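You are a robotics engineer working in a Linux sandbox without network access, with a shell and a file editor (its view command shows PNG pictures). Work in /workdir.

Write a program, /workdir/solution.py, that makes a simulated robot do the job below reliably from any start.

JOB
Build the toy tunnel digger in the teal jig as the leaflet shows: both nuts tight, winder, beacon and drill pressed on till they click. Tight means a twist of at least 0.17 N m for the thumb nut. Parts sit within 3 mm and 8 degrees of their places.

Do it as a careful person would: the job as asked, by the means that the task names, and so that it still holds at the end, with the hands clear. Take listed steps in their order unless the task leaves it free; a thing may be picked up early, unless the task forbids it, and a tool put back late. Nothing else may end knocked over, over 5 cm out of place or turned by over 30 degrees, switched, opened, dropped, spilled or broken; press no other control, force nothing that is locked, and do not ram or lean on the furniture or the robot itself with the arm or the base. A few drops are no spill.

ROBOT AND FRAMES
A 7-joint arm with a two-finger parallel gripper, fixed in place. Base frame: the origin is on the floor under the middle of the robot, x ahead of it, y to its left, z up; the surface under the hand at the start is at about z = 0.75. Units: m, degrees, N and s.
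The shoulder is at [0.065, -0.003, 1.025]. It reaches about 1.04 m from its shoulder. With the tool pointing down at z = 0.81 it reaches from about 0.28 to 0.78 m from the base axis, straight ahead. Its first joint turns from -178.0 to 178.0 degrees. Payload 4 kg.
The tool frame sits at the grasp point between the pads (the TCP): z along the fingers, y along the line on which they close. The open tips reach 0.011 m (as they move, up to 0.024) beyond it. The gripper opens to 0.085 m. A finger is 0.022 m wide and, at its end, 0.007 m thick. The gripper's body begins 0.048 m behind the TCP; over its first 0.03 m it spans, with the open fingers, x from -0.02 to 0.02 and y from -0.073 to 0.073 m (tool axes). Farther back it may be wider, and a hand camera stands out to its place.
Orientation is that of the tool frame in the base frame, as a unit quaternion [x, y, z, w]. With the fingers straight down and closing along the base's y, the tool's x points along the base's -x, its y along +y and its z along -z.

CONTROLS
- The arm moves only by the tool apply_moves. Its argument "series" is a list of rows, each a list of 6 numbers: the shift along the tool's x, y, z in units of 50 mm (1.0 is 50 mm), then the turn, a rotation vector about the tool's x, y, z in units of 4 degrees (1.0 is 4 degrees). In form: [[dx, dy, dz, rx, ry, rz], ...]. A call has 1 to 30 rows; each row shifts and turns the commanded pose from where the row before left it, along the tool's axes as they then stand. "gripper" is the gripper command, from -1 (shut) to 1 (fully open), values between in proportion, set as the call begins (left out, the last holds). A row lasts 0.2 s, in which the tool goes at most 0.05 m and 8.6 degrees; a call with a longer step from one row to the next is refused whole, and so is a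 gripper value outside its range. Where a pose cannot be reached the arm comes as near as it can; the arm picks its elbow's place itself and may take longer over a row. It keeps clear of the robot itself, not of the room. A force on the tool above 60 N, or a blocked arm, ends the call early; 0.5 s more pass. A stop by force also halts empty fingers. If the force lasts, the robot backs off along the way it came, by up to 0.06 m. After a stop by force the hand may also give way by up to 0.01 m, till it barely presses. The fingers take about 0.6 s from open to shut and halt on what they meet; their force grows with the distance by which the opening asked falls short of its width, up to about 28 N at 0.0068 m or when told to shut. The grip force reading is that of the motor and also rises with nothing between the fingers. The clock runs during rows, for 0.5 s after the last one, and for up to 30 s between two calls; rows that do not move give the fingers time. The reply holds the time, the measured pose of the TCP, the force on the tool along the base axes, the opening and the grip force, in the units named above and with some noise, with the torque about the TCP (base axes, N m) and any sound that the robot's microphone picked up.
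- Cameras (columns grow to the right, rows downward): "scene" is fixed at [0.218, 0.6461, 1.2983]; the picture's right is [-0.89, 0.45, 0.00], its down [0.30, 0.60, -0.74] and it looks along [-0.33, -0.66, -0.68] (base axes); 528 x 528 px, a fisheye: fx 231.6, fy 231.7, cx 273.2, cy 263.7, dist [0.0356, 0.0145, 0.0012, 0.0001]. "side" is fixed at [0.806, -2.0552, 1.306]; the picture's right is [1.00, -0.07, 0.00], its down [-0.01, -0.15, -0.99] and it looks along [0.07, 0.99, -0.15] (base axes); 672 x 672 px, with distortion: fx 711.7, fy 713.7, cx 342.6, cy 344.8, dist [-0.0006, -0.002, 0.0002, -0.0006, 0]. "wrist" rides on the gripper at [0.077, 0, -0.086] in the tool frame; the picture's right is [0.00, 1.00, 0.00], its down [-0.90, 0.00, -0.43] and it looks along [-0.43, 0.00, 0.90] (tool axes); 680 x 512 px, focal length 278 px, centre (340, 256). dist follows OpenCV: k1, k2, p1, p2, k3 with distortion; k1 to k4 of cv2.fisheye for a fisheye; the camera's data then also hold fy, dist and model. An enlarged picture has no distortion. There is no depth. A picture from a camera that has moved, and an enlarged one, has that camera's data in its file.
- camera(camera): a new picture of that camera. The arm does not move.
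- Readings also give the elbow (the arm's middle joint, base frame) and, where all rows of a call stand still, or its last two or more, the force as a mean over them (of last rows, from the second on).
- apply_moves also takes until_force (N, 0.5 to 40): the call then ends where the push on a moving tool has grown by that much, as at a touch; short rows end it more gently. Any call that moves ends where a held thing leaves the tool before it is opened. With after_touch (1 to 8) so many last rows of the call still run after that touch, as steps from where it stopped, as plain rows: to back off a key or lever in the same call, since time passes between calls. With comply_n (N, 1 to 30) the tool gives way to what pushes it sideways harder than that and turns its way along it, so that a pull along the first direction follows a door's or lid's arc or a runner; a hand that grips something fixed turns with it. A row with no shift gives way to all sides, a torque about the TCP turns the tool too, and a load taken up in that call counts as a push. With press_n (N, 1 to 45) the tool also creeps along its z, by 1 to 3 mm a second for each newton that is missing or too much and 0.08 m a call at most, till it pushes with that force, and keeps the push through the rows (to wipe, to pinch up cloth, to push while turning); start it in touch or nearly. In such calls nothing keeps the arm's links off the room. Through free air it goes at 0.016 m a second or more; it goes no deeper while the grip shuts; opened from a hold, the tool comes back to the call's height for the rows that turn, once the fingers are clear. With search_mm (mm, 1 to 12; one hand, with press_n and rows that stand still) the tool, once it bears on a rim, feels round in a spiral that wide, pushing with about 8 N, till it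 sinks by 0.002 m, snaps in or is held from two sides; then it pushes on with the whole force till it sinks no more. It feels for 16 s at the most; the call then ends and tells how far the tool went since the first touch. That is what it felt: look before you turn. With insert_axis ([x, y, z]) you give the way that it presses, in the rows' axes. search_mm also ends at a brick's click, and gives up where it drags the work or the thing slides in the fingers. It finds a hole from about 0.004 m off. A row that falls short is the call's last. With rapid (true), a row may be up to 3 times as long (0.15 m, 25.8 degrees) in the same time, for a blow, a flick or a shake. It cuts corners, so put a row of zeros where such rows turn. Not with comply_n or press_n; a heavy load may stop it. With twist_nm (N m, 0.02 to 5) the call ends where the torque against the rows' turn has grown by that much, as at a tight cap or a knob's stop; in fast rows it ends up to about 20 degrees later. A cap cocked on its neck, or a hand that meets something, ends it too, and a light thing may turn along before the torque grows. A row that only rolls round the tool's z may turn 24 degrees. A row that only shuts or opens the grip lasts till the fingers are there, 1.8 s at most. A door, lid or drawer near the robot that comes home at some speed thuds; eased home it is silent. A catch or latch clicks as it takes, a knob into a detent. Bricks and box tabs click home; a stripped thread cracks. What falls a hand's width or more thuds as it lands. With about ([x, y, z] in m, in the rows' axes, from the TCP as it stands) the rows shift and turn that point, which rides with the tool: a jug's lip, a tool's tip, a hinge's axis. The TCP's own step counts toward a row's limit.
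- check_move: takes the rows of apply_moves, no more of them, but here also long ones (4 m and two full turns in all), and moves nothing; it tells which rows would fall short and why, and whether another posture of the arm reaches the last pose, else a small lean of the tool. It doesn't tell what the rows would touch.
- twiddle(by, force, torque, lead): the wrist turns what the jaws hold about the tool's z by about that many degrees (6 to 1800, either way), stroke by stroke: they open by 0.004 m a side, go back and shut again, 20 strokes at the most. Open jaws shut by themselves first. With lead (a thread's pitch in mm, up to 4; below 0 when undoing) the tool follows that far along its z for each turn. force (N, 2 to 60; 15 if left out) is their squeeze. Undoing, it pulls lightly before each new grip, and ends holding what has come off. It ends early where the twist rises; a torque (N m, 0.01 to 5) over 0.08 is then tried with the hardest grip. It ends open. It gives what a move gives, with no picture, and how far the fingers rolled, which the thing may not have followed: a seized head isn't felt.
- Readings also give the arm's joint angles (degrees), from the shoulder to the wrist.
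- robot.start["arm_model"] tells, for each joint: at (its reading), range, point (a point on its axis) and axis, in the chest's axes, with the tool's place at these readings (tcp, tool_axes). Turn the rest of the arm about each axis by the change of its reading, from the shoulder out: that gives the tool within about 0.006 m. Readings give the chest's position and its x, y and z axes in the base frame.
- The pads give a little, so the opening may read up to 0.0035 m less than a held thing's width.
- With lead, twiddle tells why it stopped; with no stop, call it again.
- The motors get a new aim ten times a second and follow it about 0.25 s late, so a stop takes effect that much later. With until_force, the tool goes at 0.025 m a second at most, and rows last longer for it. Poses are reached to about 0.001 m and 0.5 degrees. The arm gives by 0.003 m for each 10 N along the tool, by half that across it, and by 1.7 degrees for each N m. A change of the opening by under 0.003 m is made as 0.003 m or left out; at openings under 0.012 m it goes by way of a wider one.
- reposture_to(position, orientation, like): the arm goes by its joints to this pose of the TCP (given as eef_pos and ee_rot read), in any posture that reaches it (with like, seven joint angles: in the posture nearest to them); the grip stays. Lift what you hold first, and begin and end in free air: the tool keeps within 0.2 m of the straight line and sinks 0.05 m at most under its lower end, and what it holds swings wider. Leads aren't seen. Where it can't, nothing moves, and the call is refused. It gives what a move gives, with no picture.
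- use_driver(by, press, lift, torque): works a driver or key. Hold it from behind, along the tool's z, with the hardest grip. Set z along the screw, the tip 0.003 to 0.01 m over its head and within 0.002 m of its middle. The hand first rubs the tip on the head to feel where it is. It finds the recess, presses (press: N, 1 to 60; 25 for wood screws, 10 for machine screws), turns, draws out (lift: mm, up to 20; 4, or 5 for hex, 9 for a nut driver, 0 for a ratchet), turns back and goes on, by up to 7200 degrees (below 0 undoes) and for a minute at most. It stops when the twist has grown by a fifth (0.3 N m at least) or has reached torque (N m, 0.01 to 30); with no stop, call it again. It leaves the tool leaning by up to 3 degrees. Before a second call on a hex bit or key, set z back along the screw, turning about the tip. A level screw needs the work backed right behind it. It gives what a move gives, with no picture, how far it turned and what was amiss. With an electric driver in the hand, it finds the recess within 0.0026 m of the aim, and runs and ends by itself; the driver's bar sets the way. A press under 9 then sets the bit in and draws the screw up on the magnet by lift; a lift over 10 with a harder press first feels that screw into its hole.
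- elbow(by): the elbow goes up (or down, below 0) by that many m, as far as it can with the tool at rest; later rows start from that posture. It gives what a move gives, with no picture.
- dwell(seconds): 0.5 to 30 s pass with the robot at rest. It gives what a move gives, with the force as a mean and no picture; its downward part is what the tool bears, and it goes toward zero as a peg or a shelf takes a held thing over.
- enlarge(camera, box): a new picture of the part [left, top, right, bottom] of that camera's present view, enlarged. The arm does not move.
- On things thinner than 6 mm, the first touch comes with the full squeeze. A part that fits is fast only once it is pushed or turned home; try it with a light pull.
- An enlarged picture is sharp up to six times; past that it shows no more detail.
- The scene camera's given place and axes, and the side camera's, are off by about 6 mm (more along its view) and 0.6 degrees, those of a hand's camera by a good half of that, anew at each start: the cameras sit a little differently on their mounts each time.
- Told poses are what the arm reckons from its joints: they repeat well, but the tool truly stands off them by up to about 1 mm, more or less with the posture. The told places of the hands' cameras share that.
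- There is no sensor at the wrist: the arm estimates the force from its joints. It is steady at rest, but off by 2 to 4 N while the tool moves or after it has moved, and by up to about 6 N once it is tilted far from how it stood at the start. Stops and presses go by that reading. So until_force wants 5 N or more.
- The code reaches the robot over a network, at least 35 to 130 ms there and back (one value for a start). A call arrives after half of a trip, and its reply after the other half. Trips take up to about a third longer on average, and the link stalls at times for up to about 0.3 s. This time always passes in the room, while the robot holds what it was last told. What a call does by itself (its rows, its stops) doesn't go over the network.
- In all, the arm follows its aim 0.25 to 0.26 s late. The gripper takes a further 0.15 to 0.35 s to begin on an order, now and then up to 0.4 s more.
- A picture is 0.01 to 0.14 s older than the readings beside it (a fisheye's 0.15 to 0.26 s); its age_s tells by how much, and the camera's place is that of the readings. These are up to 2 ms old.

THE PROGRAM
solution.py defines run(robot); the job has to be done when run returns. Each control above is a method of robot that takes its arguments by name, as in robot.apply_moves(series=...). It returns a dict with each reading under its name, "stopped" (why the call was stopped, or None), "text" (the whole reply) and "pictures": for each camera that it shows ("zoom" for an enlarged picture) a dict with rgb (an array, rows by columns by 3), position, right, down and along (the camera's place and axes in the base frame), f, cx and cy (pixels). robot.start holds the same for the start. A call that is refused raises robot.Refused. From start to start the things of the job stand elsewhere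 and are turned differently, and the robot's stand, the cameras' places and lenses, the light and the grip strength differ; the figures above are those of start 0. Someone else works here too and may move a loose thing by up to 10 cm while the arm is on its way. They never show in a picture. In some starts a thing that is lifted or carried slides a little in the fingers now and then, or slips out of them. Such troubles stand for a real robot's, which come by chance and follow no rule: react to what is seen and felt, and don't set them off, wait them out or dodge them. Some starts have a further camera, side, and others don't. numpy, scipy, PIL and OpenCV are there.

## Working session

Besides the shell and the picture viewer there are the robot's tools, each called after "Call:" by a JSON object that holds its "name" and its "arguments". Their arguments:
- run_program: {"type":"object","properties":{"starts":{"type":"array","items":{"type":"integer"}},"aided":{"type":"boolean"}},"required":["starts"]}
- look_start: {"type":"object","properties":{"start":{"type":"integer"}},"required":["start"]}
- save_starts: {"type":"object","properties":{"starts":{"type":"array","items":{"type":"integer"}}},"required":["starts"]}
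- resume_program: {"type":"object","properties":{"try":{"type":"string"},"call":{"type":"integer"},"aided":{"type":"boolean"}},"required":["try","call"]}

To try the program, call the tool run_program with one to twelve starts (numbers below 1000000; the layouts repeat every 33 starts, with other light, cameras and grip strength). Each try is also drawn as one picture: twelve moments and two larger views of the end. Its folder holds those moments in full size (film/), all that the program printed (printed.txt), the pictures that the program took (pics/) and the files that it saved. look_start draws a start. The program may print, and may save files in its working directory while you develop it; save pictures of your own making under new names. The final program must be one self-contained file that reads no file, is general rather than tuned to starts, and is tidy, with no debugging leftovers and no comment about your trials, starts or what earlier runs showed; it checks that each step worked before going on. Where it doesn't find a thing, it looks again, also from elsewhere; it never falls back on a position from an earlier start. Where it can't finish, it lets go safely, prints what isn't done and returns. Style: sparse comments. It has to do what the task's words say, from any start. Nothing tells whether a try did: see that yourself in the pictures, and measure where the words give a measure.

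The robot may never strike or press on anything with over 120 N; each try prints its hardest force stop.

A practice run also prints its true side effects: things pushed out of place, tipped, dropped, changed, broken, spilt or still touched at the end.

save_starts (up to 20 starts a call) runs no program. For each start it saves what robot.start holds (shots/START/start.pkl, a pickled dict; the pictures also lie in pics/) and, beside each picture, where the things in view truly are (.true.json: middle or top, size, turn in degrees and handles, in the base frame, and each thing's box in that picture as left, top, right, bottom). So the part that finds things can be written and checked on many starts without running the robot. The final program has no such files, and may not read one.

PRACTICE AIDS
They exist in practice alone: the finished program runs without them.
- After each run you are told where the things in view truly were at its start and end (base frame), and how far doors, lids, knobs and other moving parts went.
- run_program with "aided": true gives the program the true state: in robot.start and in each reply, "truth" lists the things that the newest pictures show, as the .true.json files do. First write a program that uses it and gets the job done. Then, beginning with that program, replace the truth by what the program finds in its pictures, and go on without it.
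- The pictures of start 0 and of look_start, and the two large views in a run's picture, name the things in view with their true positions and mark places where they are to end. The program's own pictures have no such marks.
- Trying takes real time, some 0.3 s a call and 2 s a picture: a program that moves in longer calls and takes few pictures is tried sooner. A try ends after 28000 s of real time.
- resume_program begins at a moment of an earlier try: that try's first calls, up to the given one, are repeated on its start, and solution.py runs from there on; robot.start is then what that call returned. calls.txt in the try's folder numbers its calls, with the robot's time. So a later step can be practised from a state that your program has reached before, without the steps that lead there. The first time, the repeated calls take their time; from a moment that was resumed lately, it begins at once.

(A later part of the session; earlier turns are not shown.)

```bash
cd /workdir/dev && cat s3_vision.py
```

```text
# ---------------------------------------------------------------- pictures

TOLD_MOUNT = pose((0.0769, 0, -0.0865), np.array([[0, -0.90277, -0.43013], [1, 0, 0], [0, -0.43013, 0.90277]]))
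# hue, its tolerance, least saturation
HUES = {'teal': (183, 22, 0.22), 'blue': (218, 22, 0.3), 'green': (128, 30, 0.3), 'yellow': (47, 13, 0.5),
        'orange': (22, 13, 0.5), 'red': (3, 14, 0.35), 'brown': (10, 40, 0.12), 'wood': (35, 15, 0.3)}
PLAIN = ('white', 'grey', 'steel')


def nudge(T, d, about):
    """T shifted by d[:3] and turned by d[3:] (radians) about a point."""
    R = Rotation.from_rotvec(d[3:]).as_matrix()
    return pose(about + R @ (T[:3, 3] - about) + d[:3], R @ T[:3, :3])


def some(k, most):
    return k[np.linspace(0, len(k) - 1, min(most, len(k))).astype(int)]


def sample(image, px):
    return cv2.remap(image, np.asarray(px, np.float32), None, cv2.INTER_NEAREST)


def ramp(x, a, b):
    return np.clip((x - a) / (b - a), 0, 1)


class View:
    """A wrist camera picture with the tool's pose; the lens sits at eye.mount in the tool frame."""

    def __init__(self, picture, eye, width):
        axes = np.array([picture['right'], picture['down'], picture['along']], float).T
        self.tool = pose(picture['position'], Rotation.from_matrix(axes).as_matrix()) @ inv(TOLD_MOUNT)
        self.eye, self.width = eye, width
        self.f, self.centre = picture['f'], np.array([picture['cx'], picture['cy']]) - 0.5
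        self.rgb = np.asarray(picture['rgb'])
        self.size = np.array(self.rgb.shape[1::-1])

    @property
    def cam(self):
        return self.tool @ self.eye.mount

    def project(self, pts):
        q = apply(inv(self.cam), pts)
        return self.centre + self.f * q[..., :2] / np.maximum(q[..., 2:], 1e-3)

    def inside(self, px, border=3):
        fits = (px >= border) & (px <= self.size - 1 - border)
        return fits[..., 0] & fits[..., 1]

    def scale(self, point):
        """Pixels per metre at a point."""
        return self.f / max(apply(inv(self.cam), point)[2], 0.03)

    def on_level(self, px, z):
        ray = np.concatenate([(px - self.centre) / self.f, np.ones_like(px[..., :1])], -1) @ self.cam[:3, :3].T
        return self.cam[:3, 3] + ray * (z - self.cam[2, 3]) / np.minimum(ray[..., 2:], -1e-3)

    @functools.lru_cache(6)
    def smooth(self, sigma):
        return cv2.GaussianBlur(np.float32(self.rgb), (0, 0), sigma)

    def grain(self):
        return np.median(np.abs(self.rgb - self.smooth(1.0))[::3, ::3]) + 0.25

    @functools.lru_cache(18)
    def colour(self, name):
        """How well each pixel suits a colour, from 0 to 1."""
        h, s, v = cv2.split(cv2.cvtColor(self.smooth(1.4) / self.eye.white, cv2.COLOR_RGB2HSV))
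        v = v / np.percentile(v[::8, ::8], 85)
        if name in HUES:
            hue, wide, least = HUES[name]
            suits = ramp(np.abs(wrap(h - hue)), wide * 1.3, wide * 0.8) * ramp(s, least * 0.7, least * 1.1)
            if name == 'brown':
                return suits * ramp(v, 0.75, 0.6) * ramp(s, 0.7, 0.55)
            return suits * ramp(s * v, 0.04, 0.08)
        low, high = {'black': (-1, 0.45), 'grey': (0.15, 0.9), 'white': (0.35, 9), 'steel': (0.05, 9)}[name]
        return ramp(s * v, 0.3, 0.15) * ramp(v, low, low + 0.1) * ramp(v, high + 0.1, high - 0.1)

    def lines(self):
        """Thin edges; each pixel holds the cosine and sine of twice the edge's angle, weighted by its clearness."""
        img = self.smooth(1.3)
        gx, gy, wx, wy = [cv2.Sobel(i, -1, *d, scale=0.125) for i in (img, self.smooth(4.0)) for d in ((1, 0), (0, 1))]
        thin = cv2.Canny(np.int16(gx * 64), np.int16(gy * 64), 8, 8, L2gradient=True) > 0
        xx, yy, xy, wide, light = [cv2.transform(g, np.ones((1, 3))) for g in (gx * gx, gy * gy, gx * gy, wx * gx + wy * gy, img)]
        floor = (0.6 * self.grain + 0.3 + 0.006 * light) ** 4
        power = xx + yy + 1e-6
        return np.dstack([xx - yy, 2 * xy]) * (thin * ramp(wide / power, 0.8, 0.55) * power / (power ** 2 + floor))[..., None]

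    @functools.lru_cache(12)
    def directions(self, blur):
        """The thin edges spread by blur pixels, as vectors of length up to 1."""
        field = cv2.GaussianBlur(self.lines, (0, 0), blur) * float(2.5 * blur)
        return field / np.maximum(cv2.magnitude(*cv2.split(field)), 1)[..., None]

    def showing(self, shape, T, local, others):
        """Which of the shape's own points lie in the picture with nothing in front of them."""
        pts, lens = apply(T, local), self.cam[:3, 3]
        k = np.flatnonzero(self.inside(self.project(pts)))
        for solid, place, grow in [(shape, T, -0.15), (hand_shape(self.width, False), self.tool, 0.5), *[(*o, 0.3) for o in others]]:
            back = inv(place)
            k = k[~solid.hides(apply(back, pts[k]), apply(back, lens), grow * MM)]
        return k

    def edges(self, shape, T, others=(), most=2500):
        """Points on the shape's edges that should show, with their places and normals in the picture."""
        k = shape.facing_edges(apply(inv(T), self.cam[:3, 3]))
        k = some(k[self.inside(self.project(apply(T, shape.edge[k])))], most)
        k = k[self.showing(shape, T, shape.edge[k], others)]
        pts = apply(T, shape.edge[k])
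        px = self.project(pts)
        run = unit(self.project(pts + 1e-4 * shape.tangent[k] @ T[:3, :3].T) - px)
        return pts, px, np.c_[-run[:, 1], run[:, 0]]

    def offsets(self, px, normal, reach):
        """How far along each normal the clearest nearby edge lies, in pixels, and how clear it is (0 to 1)."""
        step = max(1.0, reach / 8)
        s = np.arange(-int(reach / step) - 2, int(reach / step) + 3) * step
        img = self.smooth(0.7 * 2.0 ** np.round(np.log2(step)))
        run = np.c_[normal[:, 1], -normal[:, 0]]
        lines = [(px + run * t * step)[:, None] + normal[:, None] * s[:, None] for t in (-2, -1, 0, 1, 2)]
        strip = np.mean([cv2.remap(img, line.astype(np.float32), None, cv2.INTER_LINEAR, borderMode=cv2.BORDER_REPLICATE)
                         for line in lines], 0)
        rise = np.linalg.norm(strip[:, 2:] - strip[:, :-2], axis=2) / 2
        floor = 1.5 * self.grain / step + 0.5 + 0.015 * strip[:, 2:-2].mean(2)
        mid = rise[:, 1:-1]
        clear = mid ** 2 / (mid ** 2 + floor ** 2) * (mid >= rise[:, 2:]) * (mid >= rise[:, :-2])
        i = np.argmax(clear * mid ** 0.3 * np.exp(-(s[2:-2] / reach) ** 2), axis=1)
        rows = np.arange(len(px))
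        a, b, c = rise[rows, i], rise[rows, i + 1], rise[rows, i + 2]
        return s[i + 2] + step * np.clip((a - c) / (2 * np.minimum(a - 2 * b + c, -1e-6)), -0.5, 0.5), clear[rows, i]

    def measure(self, shape, T, reach, others=()):
        """Edge points, the direction in which each is measured, its miss in metres and its weight."""
        pts, px, normal = self.edges(shape, T, others)
        if len(pts) < 3:
            return pts[:0], pts[:0], np.zeros(0), np.zeros(0)
        scale = self.scale(pts.mean(0))
        reach = max(reach * scale, 2.0)
        miss, clear = self.offsets(px, normal, reach)
        q = apply(inv(self.cam), pts)
        way = np.c_[normal, -(normal * q[:, :2]).sum(1) / q[:, 2]] @ self.cam[:3, :3].T
        trust = min(1, 200 / len(pts)) / 6 / max(0.12 * MM, reach / scale / 5) ** 2
        return pts, way, miss * q[:, 2] / self.f, trust * clear * np.clip(1 - (miss / reach) ** 2, 0, 1) ** 2

    def scan(self, shape, T, shifts, blur, others=(), most=200):
        """How well edges and colours agree with the shape under each shift, and how many edge points show."""
        pts, px, normal = self.edges(shape, T, others, most)
        skin = self.showing(shape, T, shape.skin[:min(most, 600)], others)
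        if len(pts) < 8:
            return np.zeros(len(shifts)), 0
        middle = pts.mean(0)
        moved = np.complex64((self.project(middle + shifts) - self.project(middle)) @ [1, 1j])[:, None]

        def under(image, points):
            return sample(image, (moved + np.complex64(points @ [1, 1j]))[..., None].view(np.float32)).reshape(len(shifts), -1)
        blur = 2.0 ** (np.round(2 * np.log2(max(blur * self.scale(middle), 1.2))) / 2)
        edges = under(self.directions(blur), px) @ np.complex64((normal @ [1, 1j]) ** 2).view(np.float32) / len(px)
        spots, names = self.project(apply(T, shape.skin[skin])), shape.skin_colour[skin]
        colours = sum(under(self.colour(name), spots[names == name]).sum(1) for name in set(names))
        return np.maximum(edges, 0) * (0.15 + 0.85 * (colours + 0.7) / (len(skin) + 1)), len(pts)


def fit(views, shape, T, slack, others=(), axes=np.eye(3), reaches=(2.5, 1.5, 1, 0.6, 0.4), about=None, prior=None):
    """The pose at which the shape's edges lie best on the pictures'; slack (mm, degrees, along axes) ties it to the prior."""
    prior = T if prior is None else prior
    about = apply(prior, shape.middle) if about is None else about
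    pivot = apply(inv(prior), about)
    spread = np.kron(np.eye(2), axes) * np.r_[np.array(slack[:3]) * MM, np.radians(slack[3:])].clip(1e-6)
    tie = inv(spread @ spread.T)
    for reach in reaches:
        centre = apply(T, pivot)
        H, b = tie.copy(), -tie @ np.r_[centre - about, np.radians(rotvec(T[:3, :3] @ prior[:3, :3].T))]
        for view in views:
            pts, way, miss, weight = view.measure(shape, T, reach * MM, others)
            J = np.c_[way, np.cross(pts - centre, way)]
            H += J.T @ (J * weight[:, None])
            b += J.T @ (weight * miss)
        T = nudge(T, np.linalg.solve(H, b), centre)
    return T


def agreement(views, shape, T, others=()):
    """How well the pictures show the shape at this pose (0 to 1), and on how many edge points that rests."""
    scores, counts = zip(*[view.scan(shape, T, np.zeros((1, 3)), 0.3 * MM, others, 2500) for view in views])
    return float(np.ravel(scores) @ counts) / max(sum(counts), 1), max(counts)


def grid(half, step, axes=(EX, EY)):
    ticks = np.arange(-round(half / step), round(half / step) + 1) * step
    return np.array(list(itertools.product(ticks, repeat=len(axes)))) @ np.array(axes)


def best_of(views, shape, poses, shifts, blur, others=(), keep=1):
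    """The best few of the poses, each under its best shift."""
    found = []
    for T in poses:
        scores, counts = zip(*[view.scan(shape, T, shifts, blur, others) for view in views])
        total = np.array(counts) @ np.array(scores) / (sum(counts) + 15)
        found.append((total.max(), shifted(T, shifts[total.argmax()])))
    return sorted(found, key=lambda f: -f[0])[:keep]


def turned(shape, T, angles, axis=EZ):
    return [nudge(T, np.r_[0, 0, 0, np.radians(a) * axis], apply(T, shape.middle)) for a in angles]


def covered(view, things):
    """A mask of the pixels that the hand and the given (shape, pose) pairs take up."""
    mask = np.zeros(view.size[::-1], np.uint8)
    for shape, T in [(hand_shape(view.width, False), view.tool), *things]:
        for solid in shape.solids:
            pts = apply(T, solid.pts)
            if apply(inv(view.cam), pts)[:, 2].min() > 0.01:
                cv2.fillConvexPoly(mask, cv2.convexHull(np.rint(view.project(pts)).astype(np.int32)), 1)
    return cv2.dilate(mask, np.ones((7, 7))) > 0


def likely_spots(views, shape, area, height, known, most):
    """Places over an area (frame, corners) where the pictures show the shape's colour and nothing known accounts for it."""
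    (frame, lo, hi), cell, colour = area, 0.003, shape.solids[0].colour
    x, y = np.meshgrid(np.arange(lo[0], hi[0], cell), np.arange(lo[1], hi[1], cell))
    pts = apply(frame, np.dstack([x, y, np.full_like(x, height)]))
    total, seen = np.zeros((*x.shape, 3), np.float32), np.zeros(x.shape)
    for view in views:
        px = view.project(pts)
        below = apply(inv(frame), view.on_level(px, frame[2, 3]))[..., :2]
        sign = (view.colour(colour) * ~covered(view, known))[..., None] * [1, 0, 0]
        if colour in PLAIN:
            sign = sign[..., :1] * np.dstack([np.linalg.norm(view.lines, axis=2), view.lines]) * 4
        fair = ((below > lo) & (below < hi)).all(2, keepdims=True)
        total += sample(cv2.blur(np.float32(sign), (5, 5)), px) * fair
        seen += view.inside(px)
    heap = cv2.GaussianBlur(total / np.maximum(seen, 1)[..., None], (0, 0), 0.35 * shape.radius / cell)
    heap = heap[..., 0] - 0.7 * np.hypot(heap[..., 1], heap[..., 2])
    peaks = (heap >= cv2.dilate(heap, np.ones((int(0.8 * shape.radius / cell) + 2,) * 2))) & (heap > 0.012)
    return pts[peaks][np.argsort(-heap[peaks])[:most]]


def bench_edge(views, frame, outward, span, known, far=0.8):
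    """How far from the frame's origin the light bench top ends in a direction."""
    distances, run = np.arange(0.1, far, 0.002), np.cross(EZ, outward)
    pts = distances[:, None, None] * outward + np.linspace(*span, 80)[:, None] * run
    steps = []
    for view in views:
        inner, outer = [view.project(apply(frame, pts + d * outward)) for d in (-0.004, 0.004)]
        free = view.smooth(1.0).mean(2) * ~covered(view, known)
        a, b = sample(free, inner), sample(free, outer)
        steps.append(np.ma.masked_where(a * b == 0, (a - b) / (a + b + 20)))
    steps = np.ma.hstack(steps)
    drop = np.ma.median(steps, 1).filled(0) * (steps.count(1) > 25)
    clear = np.flatnonzero(drop > max(0.04, 0.5 * drop.max()))
    return distances[clear[0]] + 0.003 if len(clear) else far


def seeing(views, shape, T, most):
    """The views that show the most of a shape, in the finest detail."""
    pts = apply(T, shape.skin[:40])
    share = [v.inside(v.project(pts)).mean() ** 2 * v.scale(pts.mean(0)) ** 0.3 for v in views]
    return [views[k] for k in np.argsort(share)[::-1][:most] if share[k] > 0]


def settle(views, shape, T, spread, turn, others=(), about=None):
    """The shape's pose when it stands level with T, within spread (m) and turn (degrees) of it."""
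    step, seen = max(spread / 10, 0.6 * MM), min(shape.radius, 0.06)
    count = int(np.radians(turn) * seen / (1.5 * step) + 0.5)
    _, T = best_of(views, shape, turned(shape, T, np.linspace(-turn, turn, 2 * count + 1) * (count > 0)), grid(spread, step), 0.6 * step, others)[0]
    return fit(views, shape, T, (3, 3, 0, 0, 0, turn), others, reaches=(step / MM + 0.7, 1, 0.6, 0.4), about=about)


def calibrate(eye, stands, shape, T):
    """Fits the camera's mount and a fixed shape's pose to groups of views, each taken in one posture of the arm."""
    seen = [(views, settle(views, shape, T, 0.025, 3)) for views in stands]
    seen = [(views, S) for views, S in seen if agreement(views, shape, S)[0] > 0.2]
    spread = np.r_[[20 * MM] * 2, 1.5 * MM, 1e-6, 1e-6, 0.1, [6 * MM] * 3, [0.01] * 3, ([0.4 * MM] * 3 + [0.001] * 3) * len(seen)]
    total = np.zeros(len(spread))
    total[2] = T[2, 3] - BENCH
    total[6:12] = *(eye.mount - TOLD_MOUNT)[:3, 3], *np.radians(rotvec((eye.mount @ inv(TOLD_MOUNT))[:3, :3]))
    for k, (views, S) in enumerate(seen):
        lens, R = views[0].cam[:3, 3], S[:3, :3] @ T[:3, :3].T
        total[12 + 6 * k:18 + 6 * k] = *(S[:3, 3] - lens - R @ (T[:3, 3] - lens)), *np.radians(rotvec(R))
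    for reach in (2.5, 2.5, 2, 1.5, 1, 0.7, 0.5, 0.4):
        H, b = np.diag(spread ** -2.0), -total / spread ** 2
        for k, (views, _) in enumerate(seen):
            own = slice(12 + 6 * k, 18 + 6 * k)
            for view in views:
                lens, R = view.cam[:3, 3], view.tool[:3, :3]
                pts, way, miss, weight = view.measure(shape, nudge(T, total[own], lens), reach * MM)
                J = np.zeros((len(pts), len(spread)))
                J[:, own] = np.c_[way, np.cross(pts - lens, way)]
                J[:, :12] = np.c_[way, np.cross(pts - T[:3, 3], way), -way @ R, -np.cross(pts - lens, way) @ R]
                H += J.T @ (J * weight[:, None])
                b += J.T @ (weight * miss)
        step = np.linalg.solve(H, b)
        total += step
        T, eye.mount = nudge(T, step[:6], T[:3, 3]), nudge(eye.mount, step[6:12], eye.mount[:3, 3])
    return T
```

```bash
cd /workdir/dev && cat s4_arm.py s5_kinds.py
```

```text
# ---------------------------------------------------------------- the arm

SHOULDER = np.array([0.06, 0, 1.025])
UPPER_ARM, FOREARM, WRIST = 0.4208, 0.3143, 0.3095
FULL_REACH = 0.722
DOWN = np.diag([-1.0, 1, -1])
STILL = [0.0] * 6


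def azimuth(p):
    return np.degrees(np.arctan2(p[1] - SHOULDER[1], p[0] - SHOULDER[0]))


def wrist_of(T):
    return T[..., :3, 3] - WRIST * T[..., :3, 2]


def posture(T):
    """With the elbow up: the wrist's distance from the shoulder, its bend, its roll and how far the bend is from downward."""
    w = wrist_of(T) - SHOULDER
    d = np.linalg.norm(w, axis=-1)
    rise = np.arcsin(w[..., 2] / d) + np.arccos(np.clip((UPPER_ARM ** 2 + d * d - FOREARM ** 2) / (2 * UPPER_ARM * d), -1, 1))
    upper = np.cos(rise)[..., None] * unit(w * [1, 1, 0]) + np.sin(rise)[..., None] * EZ
    fore = unit(w - UPPER_ARM * upper)
    side = unit(np.cross(EZ, w))
    twist = np.degrees(np.arctan2(*[(way * T[..., :3, 2]).sum(-1) for way in (side, np.cross(side, fore))]))
    fore = np.einsum('...i,...ij->...j', fore, T[..., :3, :3])
    return d, angle(fore, EZ), np.degrees(np.arctan2(fore[..., 1], fore[..., 0])), np.abs(twist)


def strain(T):
    """How awkward tool poses are for the arm; endless where it can't work in them."""
    d, bend, roll, twist = posture(T)
    tilt = angle(T[..., :3, 2], -EZ)
    cost = tilt / 60 + np.abs(roll) / 400 + ramp(np.abs(roll), 120, 158) + ramp(d, 0.68, FULL_REACH)
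    cost += ramp(twist, 45, 97) + ramp(bend, 35, 22)
    works = (d > 0.28) & (d < FULL_REACH - 0.01) & (bend > 22) & (bend < 110) & (np.abs(roll) < 155) & (tilt < 62) & (twist < 97)
    return np.where(works, cost, np.inf)


def passable(path):
    """Whether the wrist keeps away from its straight position and its stops."""
    _, bend, roll, twist = posture(np.array(path))
    return bend.min() > 19 and twist.max() < 105 and np.abs(roll).max() < 168


def within_reach(T):
    w = wrist_of(T) - SHOULDER
    r = np.hypot(*w[:2])
    return shifted(T, w * [1, 1, 0] * (np.clip(r, 0.24, np.sqrt(max(FULL_REACH ** 2 - w[2] ** 2, 0.06))) / r - 1))


def line(A, B, step=0.045, turn=8.0):
    d, a = gap(A, B)
    spin = rotvec(A[:3, :3].T @ B[:3, :3])
    return [pose(A[:3, 3] + (B[:3, 3] - A[:3, 3]) * s, A[:3, :3] @ rot(spin, s))
            for s in np.linspace(0, 1, int(max(d / step, a / turn)) + 2)[1:]]


def swing(corners, step, turn, upright):
    """Poses along a polyline, turning the way round that the wrist allows; upright (0 to 1) lessens the lean midway."""
    ends = corners[0], corners[-1]
    leans = [rotvec(turn_onto(-EZ, T[:3, 2])) for T in ends]
    yaws = [yaw_of(rot(lean, -1) @ T[:3, :3] @ DOWN) for lean, T in zip(leans, ends)]
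    wanted = posture(ends[1])[2] - posture(ends[0])[2] + wrap(azimuth(wrist_of(ends[1])) - azimuth(wrist_of(ends[0])))
    spin = wanted + wrap(yaws[1] - yaws[0] - wanted)
    pts = np.array([T[:3, 3] for T in corners])
    run = np.r_[0, np.cumsum(np.linalg.norm(np.diff(pts, axis=0), axis=1) + 1e-9)]
    count = int(max(run[-1] / step, np.hypot(spin, np.linalg.norm(leans[1] - leans[0]) + 90 * upright) / turn)) + 2
    return [pose([np.interp(s * run[-1], run, c) for c in pts.T],
                 rot(leans[0] + (leans[1] - leans[0]) * s, 1 - upright * np.sin(np.pi * s)) @ rot(EZ, yaws[0] + spin * s) @ DOWN) for s in np.linspace(0, 1, count)]


class Arm:
    """Moves in the base frame. The robot goes on from its commanded pose, so that pose is tracked as aim."""

    def __init__(self, robot):
        self.robot = robot
        self.mount, self.white = TOLD_MOUNT, np.full(3, 255, np.float32)
        self.sounds = []
        self.read(robot.start)
        self.aim = self.tool

    def read(self, reply):
        self.reply = reply
        self.tool = pose(reply['eef_pos'], Rotation.from_quat(reply['ee_rot']).as_matrix())
        self.width, self.force = reply['gripper_width'], np.array(reply['wrist_force'])
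        self.sounds += [row for row in reply.get('text', '').splitlines() if row.startswith('heard')]
        return reply

    def run(self, path, rest=0, **options):
        """Follows the poses; tells whether it got to the last."""
        rows, ends, T = [], [], self.aim
        for corner in path:
            for nxt in line(T, corner, 0.0499, 8.5):
                step = inv(T) @ nxt
                rows.append([*map(float, step[:3, 3] / 0.05), *map(float, rotvec(step[:3, :3]) / 4)])
                ends.append(T := nxt)
        rows, ends = rows + [STILL] * rest, ends + [T] * rest
        for first in range(0, len(rows), 30):
            reply = self.read(self.robot.apply_moves(series=rows[first:first + 30], **options))
            self.aim = ends[:first + 30][-1]
            d, a = gap(self.aim, self.tool)
            if reply['stopped'] or d > 0.006 or a > 3:
                self.aim = self.tool
                return False
        return True

    def trim(self):
        """At rest in free air, draws the tracked aim toward the tool: after a stop the two can differ."""
        d, a = gap(self.aim, self.tool)
        shift = (self.tool - self.aim)[:3, 3] * (0.6 if d < 1.5 * MM else 1)
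        turn = np.radians(rotvec(self.tool[:3, :3] @ self.aim[:3, :3].T)) * (0.5 if a < 1 else 1)
        self.aim = nudge(self.aim, np.r_[shift, turn], self.aim[:3, 3])

    def glide(self, path):
        """Follows a path through free air, keeping the elbow up."""
        count = -(-len(path) // 16)
        for k in range(count):
            if not self.run(path[k * len(path) // count:(k + 1) * len(path) // count], rest=2 * (k == count - 1)):
                return False
            if abs(self.reply['joint angles'][2]) > 22:
                self.read(self.robot.elbow(by=0.15))
        self.trim()
        return True

    def feel(self, end, step=0.002, force=6.0):
        """Moves straight on till something resists; tells whether nothing did."""
        return self.run(line(self.aim, end, step), rest=1, until_force=force)

    def steer(self, via, end, step=0.002):
        """Feels its way through via to end, taking out on the way what the arm is off by."""
        for goal in (shifted(via, 2.5 * MM * unit(via[:3, 3] - end[:3, 3])), via):
            if not self.feel(goal, 0.005):
                return False
            self.trim()
        return self.run(line(via, end, step), rest=1, until_force=6)

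    def grope(self, way):
        """Feels round for a hole; if it finds none, it backs off."""
        reply = self.read(self.robot.apply_moves(series=[STILL] * 2, press_n=7, search_mm=3.5,
                                                 insert_axis=[float(c) for c in way @ self.tool[:3, :3]]))
        log('  grope', extra(reply)[:70])  #D
        self.aim = self.tool
        if 'measured' not in str(reply['stopped']):
            self.run([shifted(self.aim, -0.01 * way)], rest=2)
            self.aim = self.tool

    def roll(self, by, step, **options):
        """Turns about the tool's z, clockwise from above; tells whether it went all the way."""
        count = int(abs(by) / step) + 1
        reply = self.read(self.robot.apply_moves(series=[[0, 0, 0, 0, 0, float(by / count / 4)]] * count, **options))
        self.aim = self.tool if reply['stopped'] else self.aim @ flat(0, 0, 0, by)
        return not reply['stopped']

    def open_to(self, width):
        self.run([], rest=1, gripper=float(np.clip(width / 0.0425 - 1, -1, 1)))

    def photo(self, points=None, margin=0.01):
        """A wrist picture, enlarged so that it just holds the points."""
        if points is None:
            return View(self.robot.camera(camera='wrist')['pictures']['wrist'], self, self.width)
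        whole = self.robot.start['pictures']['wrist']
        size = np.array(whole['rgb'].shape[1::-1], float)
        q = apply(inv(self.tool @ self.mount), points)
        depth = np.maximum(q[:, 2:], 0.03)
        px = [whole['cx'], whole['cy']] + whole['f'] * q[:, :2] / depth
        lo, hi = (px - whole['f'] * margin / depth).min(0).clip(0, size), (px + whole['f'] * margin / depth).max(0).clip(0, size)
        span = size * np.clip(((hi - lo) / size).max(), 1 / 6, 1)
        corner = np.clip((lo + hi - span) / 2, 0, size - span)
        reply = self.robot.enlarge(camera='wrist', box=[int(round(c)) for c in (*corner, *(corner + span))])
        return View(reply['pictures']['zoom'], self, self.width)

    def facing(self, point, distance, lean, spin=0.0, row=0.3):
        """The tool's pose that has a point in the clear part of the picture, leaning outward, the camera spun from the far side."""
        R = rot(EZ, azimuth(point)) @ rot(EY, -lean) @ rot(EZ, 180 + spin) @ DOWN
        return pose(point - R @ apply(self.mount, distance * unit(np.array([0, -row, 1]))), R)


# ---------------------------------------------------------------- kinds of part and ways to hold them

Grip = collections.namedtuple('Grip', 'tool width cost final')
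PITCHES = (0, 12, -12, 24, -24, 36, -36, 48, -48)


def pinch(point, across, z, width, past, cost, final):
    """The two tool poses on a part (mm) that come along z and shut along across, with the finger tips past a point."""
    centre = np.array(point) * MM + z * (past * MM - finger_reach(width * MM))
    return [Grip(pose(centre, np.c_[np.cross(y, z), y, z]), width * MM, cost, final) for y in (across, -across)]


def pinches(point, across, width, depths, pitches=PITCHES, cost=0.0, final=True):
    return [g for (k, depth), pitch in itertools.product(enumerate(depths), pitches)
            for g in pinch(point, across, rot(across, pitch) @ -EZ, width, depth - 8 * abs(np.sin(np.radians(pitch))),
                           cost + 0.4 * k + abs(pitch) / 40, final)]


def low_pinch(point, across, z, width, stands, cost):
    """A pinch that covers as much round a point as it can while the finger tips stay off the bench."""
    x = np.cross(across, z)
    sides, pasts = np.mgrid[-9:9.1:0.5, 0:6.1:0.5].reshape(2, -1)
    tips = (point + np.outer(sides, x) + np.outer(pasts, z)) * MM
    cover = np.minimum(pasts, 11 - np.abs(sides)) - 0.01 * np.abs(sides)
    for T in stands:
        if T[2, :3] @ z < -0.45:
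            lowest = apply(T, tips)[:, 2] - (11 * abs(T[2, :3] @ x) + (width / 2 + 7) * abs(T[2, :3] @ across)) * MM
            cover[lowest < 1.9 * MM] = -np.inf
    k = cover.argmax()
    return pinch(point + sides[k] * x, across, z, width, pasts[k], cost + 1.5 - cover[k] / 6, False) if cover[k] > 0 else []


def turns(step, axis=EZ, about=(0, 0, 0)):
    return [nudge(np.eye(4), np.r_[0, 0, 0, np.radians(a) * axis], np.array(about) * MM) for a in np.arange(0, 359, step)]


def pinches_round(point, width, depths, **options):
    return [g for a in range(0, 180, 30) for g in pinches(point, rot(EZ, a) @ EY, width, depths, **options)]


def pinches_by_corners(point, diagonal, depths, angles):
    return [g for a in angles for g in pinches(point, rot(EZ, a) @ EY, diagonal * np.cos(np.radians(wrap(a - 45, 90))), depths,
                                               cost=2 + abs(wrap(a - 45, 90)) / 15, final=False)]


class Kind:
    """alike: the moves that leave a part as good as it was; period: the turn about z after which it looks the same."""

    def __init__(self, shape, grips, alike=(np.eye(4),), period=360, stand=np.eye(4), count=1, falls=()):
        self.shape, self.grips, self.alike = shape, grips, np.array(alike)
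        self.period, self.stands, self.count = period, [stand], count
        for fall in falls:
            self.add_fall(*fall)

    def add_fall(self, axis, by, point, width):
        """A way in which the part can lie when it has fallen over, with grips to shift it, turn it round or stand it up."""
        R = rot(axis, by)
        T = pose(-(self.shape.corners @ R[2]).min() * EZ, R)
        self.stands.append(T)
        for pitch in np.sign(-by) * np.array([126, 108, 90, 70, 56, 45, 36]):
            self.grips += low_pinch(point, axis, rot(axis, pitch) @ -EZ, width, (self.stands[0], T), 0)
        lengthwise = unit(np.cross(axis, R[2]))
        ends = self.shape.corners @ lengthwise / MM
        middle = point + lengthwise * ((ends.max() + ends.min()) / 2 - point @ lengthwise)
        for pitch in (0, 18, -18, 36, -36) * int(np.ptp(ends) < 70):
            self.grips += low_pinch(middle, lengthwise, rot(lengthwise, pitch) @ -R[2], np.ptp(ends), [T], 2)

    def period_at(self, T):
        return self.period if T[2, 2] > 0.7 else 360


def make_kinds():
    spun, half = turns(15), turns(180)
    along_body = [(x, abs(x) / 40) for x in (0, -15, 15, -40, 40, -70, 70)]
    return {
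        'shell': Kind(shell_shape(),
                      [g for x, cost in along_body for g in pinches((x, 0, 17), EY, 56, (9,), cost=cost)]
                      + [g for y in (-18.5, 18.5) for g in pinches_round((19, y, 33), 8, (5.5,), cost=3)]),
        'chassis': Kind(chassis_shape(),
                        [g for x, cost in along_body for g in pinches((x, 0, 22), EY, 56, (8,), cost=cost)]
                        + pinches_round((0, 0, 52), 6, (12,), cost=2.5)),
        'drill': Kind(drill_shape(), pinches((3, 0, 0), EY, 70.1, (2, -3), (0, 9, -9, 18, -18)), turns(60, EX),
                      stand=pose((0, 0, 33.23 * MM), rot(EY, 18.62) @ rot(EX, 30))),
        'axle': Kind(axle_shape(),
                     pinches((0, 37.3, 22), EY, 12.4, (4,), (0,)) + pinches((0, 37.3, 0), EX, 53.8, (7,), cost=1.5, final=False)
                     + pinches((0, 0, 0), EX, 6, (7,), cost=1, final=False),
                     [A @ B for A in half for B in turns(10, EY)], 180, pose((0, 0, 26.9 * MM)), 2),
        'cab': Kind(cab_shape(), pinches((0, 0, 14), EY, 44, (8,)) + pinches_by_corners((0, 0, 14), 62.2, (8,), (33, 45, 57)),
                    turns(90), 90, falls=[(EY, 90, (0, 0, 14), 44)]),
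        'shaft': Kind(shaft_shape(),
                      pinches((40.5, 0, 0), EY, 14, (6,), PITCHES[:5]) + pinches((-46, 0, 0), EY, 22, (5,), PITCHES[:5], cost=0.6),
                      turns(10, EX), stand=pose((0, 0, 22 * MM)), falls=[(EY, 0.9, (40.5, 0, 0), 14)]),
        'red gear': Kind(gear_shape('red', 18, 19.1, 7), pinches((0, 0, 15), EY, 14, (6.5,)), turns(20), 20),
        'blue gear': Kind(gear_shape('blue', 14, 15.7, 6.2), pinches((0, 0, 15), EY, 12.4, (6.5,)), turns(360 / 14), 360 / 14),
        'seat': Kind(seat_shape(), pinches((0, 0, 12), EY, 24, (4.5,)) + pinches((0, 0, 12), EX, 24, (4.5,), cost=0.3)
                     + pinches_by_corners((0, 0, 12), 32.7, (4.5,), (30, 45, 60, 120, 135, 150)),
                     falls=[(axis, by, (0, 0, 11), 24) for axis in (EX, EY) for by in (90, -90)]),
        'nut': Kind(nut_shape(), pinches((0, 0, 10), EY, 24.8, (5,)), spun, 0, count=2, falls=[(EY, 90, (0, 0, 12), 24.8)]),
        'beacon': Kind(beacon_shape(), pinches((0, 0, 9), EY, 18, (6,)), spun, 0, falls=[(EY, 90, (0, 0, 13), 18)]),
        'pipe': Kind(pipe_shape(), pinches((0, 0, 36), EY, 14, (11,)), spun, 0, count=2, falls=[(EY, 92, (0, 0, 26), 14)]),
        'motor': Kind(motor_shape(), pinches((0, 0, 38), EY, 32, (6,)) + pinches((0, 0, 38), EX, 36, (6,), cost=0.2), half, 180,
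                      falls=[(EY, 90, (0, 0, 26), 32), (EX, 90, (0, 0, 26), 36)]),
        'winder': Kind(winder_shape(), pinches((0, 0, 26), EY, 4.8, (8,)) + pinches((0, 0, 26), EX, 29.8, (7,), cost=1),
                       half, 180, falls=[(EX, 99.3, (0, 1.5, 27), 29.8)]),
    }


class Thing:
    def __init__(self, name, shape, T, kind=None):
        self.name, self.shape, self.pose, self.kind = name, shape, T, kind


def bodies(things):
    return [(t.shape, t.pose) for t in things]


def nearby(pairs, point, distance):
    return [(shape, T) for shape, T in pairs if np.linalg.norm(np.clip(point, *shape.bounds(T)) - point) < distance]


def pinpoint(views, shape, period, starts, spread, known, keep=4):
    """Searches the level round each start, through all turns about the upright; returns scored poses, best first."""
    step = max(1.5 * MM, shape.radius / 14)
    turn = np.degrees(1.6 * step / shape.radius)
    rough, found = [], []
    for T in starts:
        shown, others = seeing(views, shape, T, 4), nearby(known, T[:3, 3], 0.15)
        if shown:
            poses = turned(shape, T, np.arange(0, period or 1, turn))
            rough += [(*r, shown, others) for r in best_of(shown[:1], shape, poses, grid(spread, step), 0.7 * step, others, 3)]
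    for _, T, shown, others in sorted(rough, key=lambda r: -r[0])[:keep]:
        finer = turned(shape, T, np.arange(-2, 3) * turn / 3 if period else [0])
        _, T = best_of(shown[:2], shape, finer, grid(step, step / 3), 0.3 * step, others)[0]
        T = fit(shown, shape, T, (5, 5, 0.6, 0, 0, 10 if period else 0), others, reaches=(step / MM / 2 + 0.7, 1.2, 0.8))
        score, count = agreement(shown, shape, T, others)
        if clearance(shape, T, others) > -2.5 * MM:
            whole = max(view.inside(view.project(apply(T, shape.corners))).mean() for view in shown)
            found.append((score * count / (count + 10) * min(1, 0.3 + whole), T))
    return sorted(found, key=lambda f: -f[0])


def discover(views, kind, stand, area, known):
    """Scored poses at which a part of this kind seems to stand apart from all that is known."""
    shape = kind.shape
    middle = apply(stand, shape.middle)
    spots = likely_spots(views, shape, area, middle[2], known, 16 if shape.solids[0].colour in PLAIN else 6)
    return pinpoint(views, shape, kind.period_at(stand), [shifted(stand, p - middle) for p in spots], np.clip(0.8 * shape.radius, 0.014, 0.055), known, 10)
```

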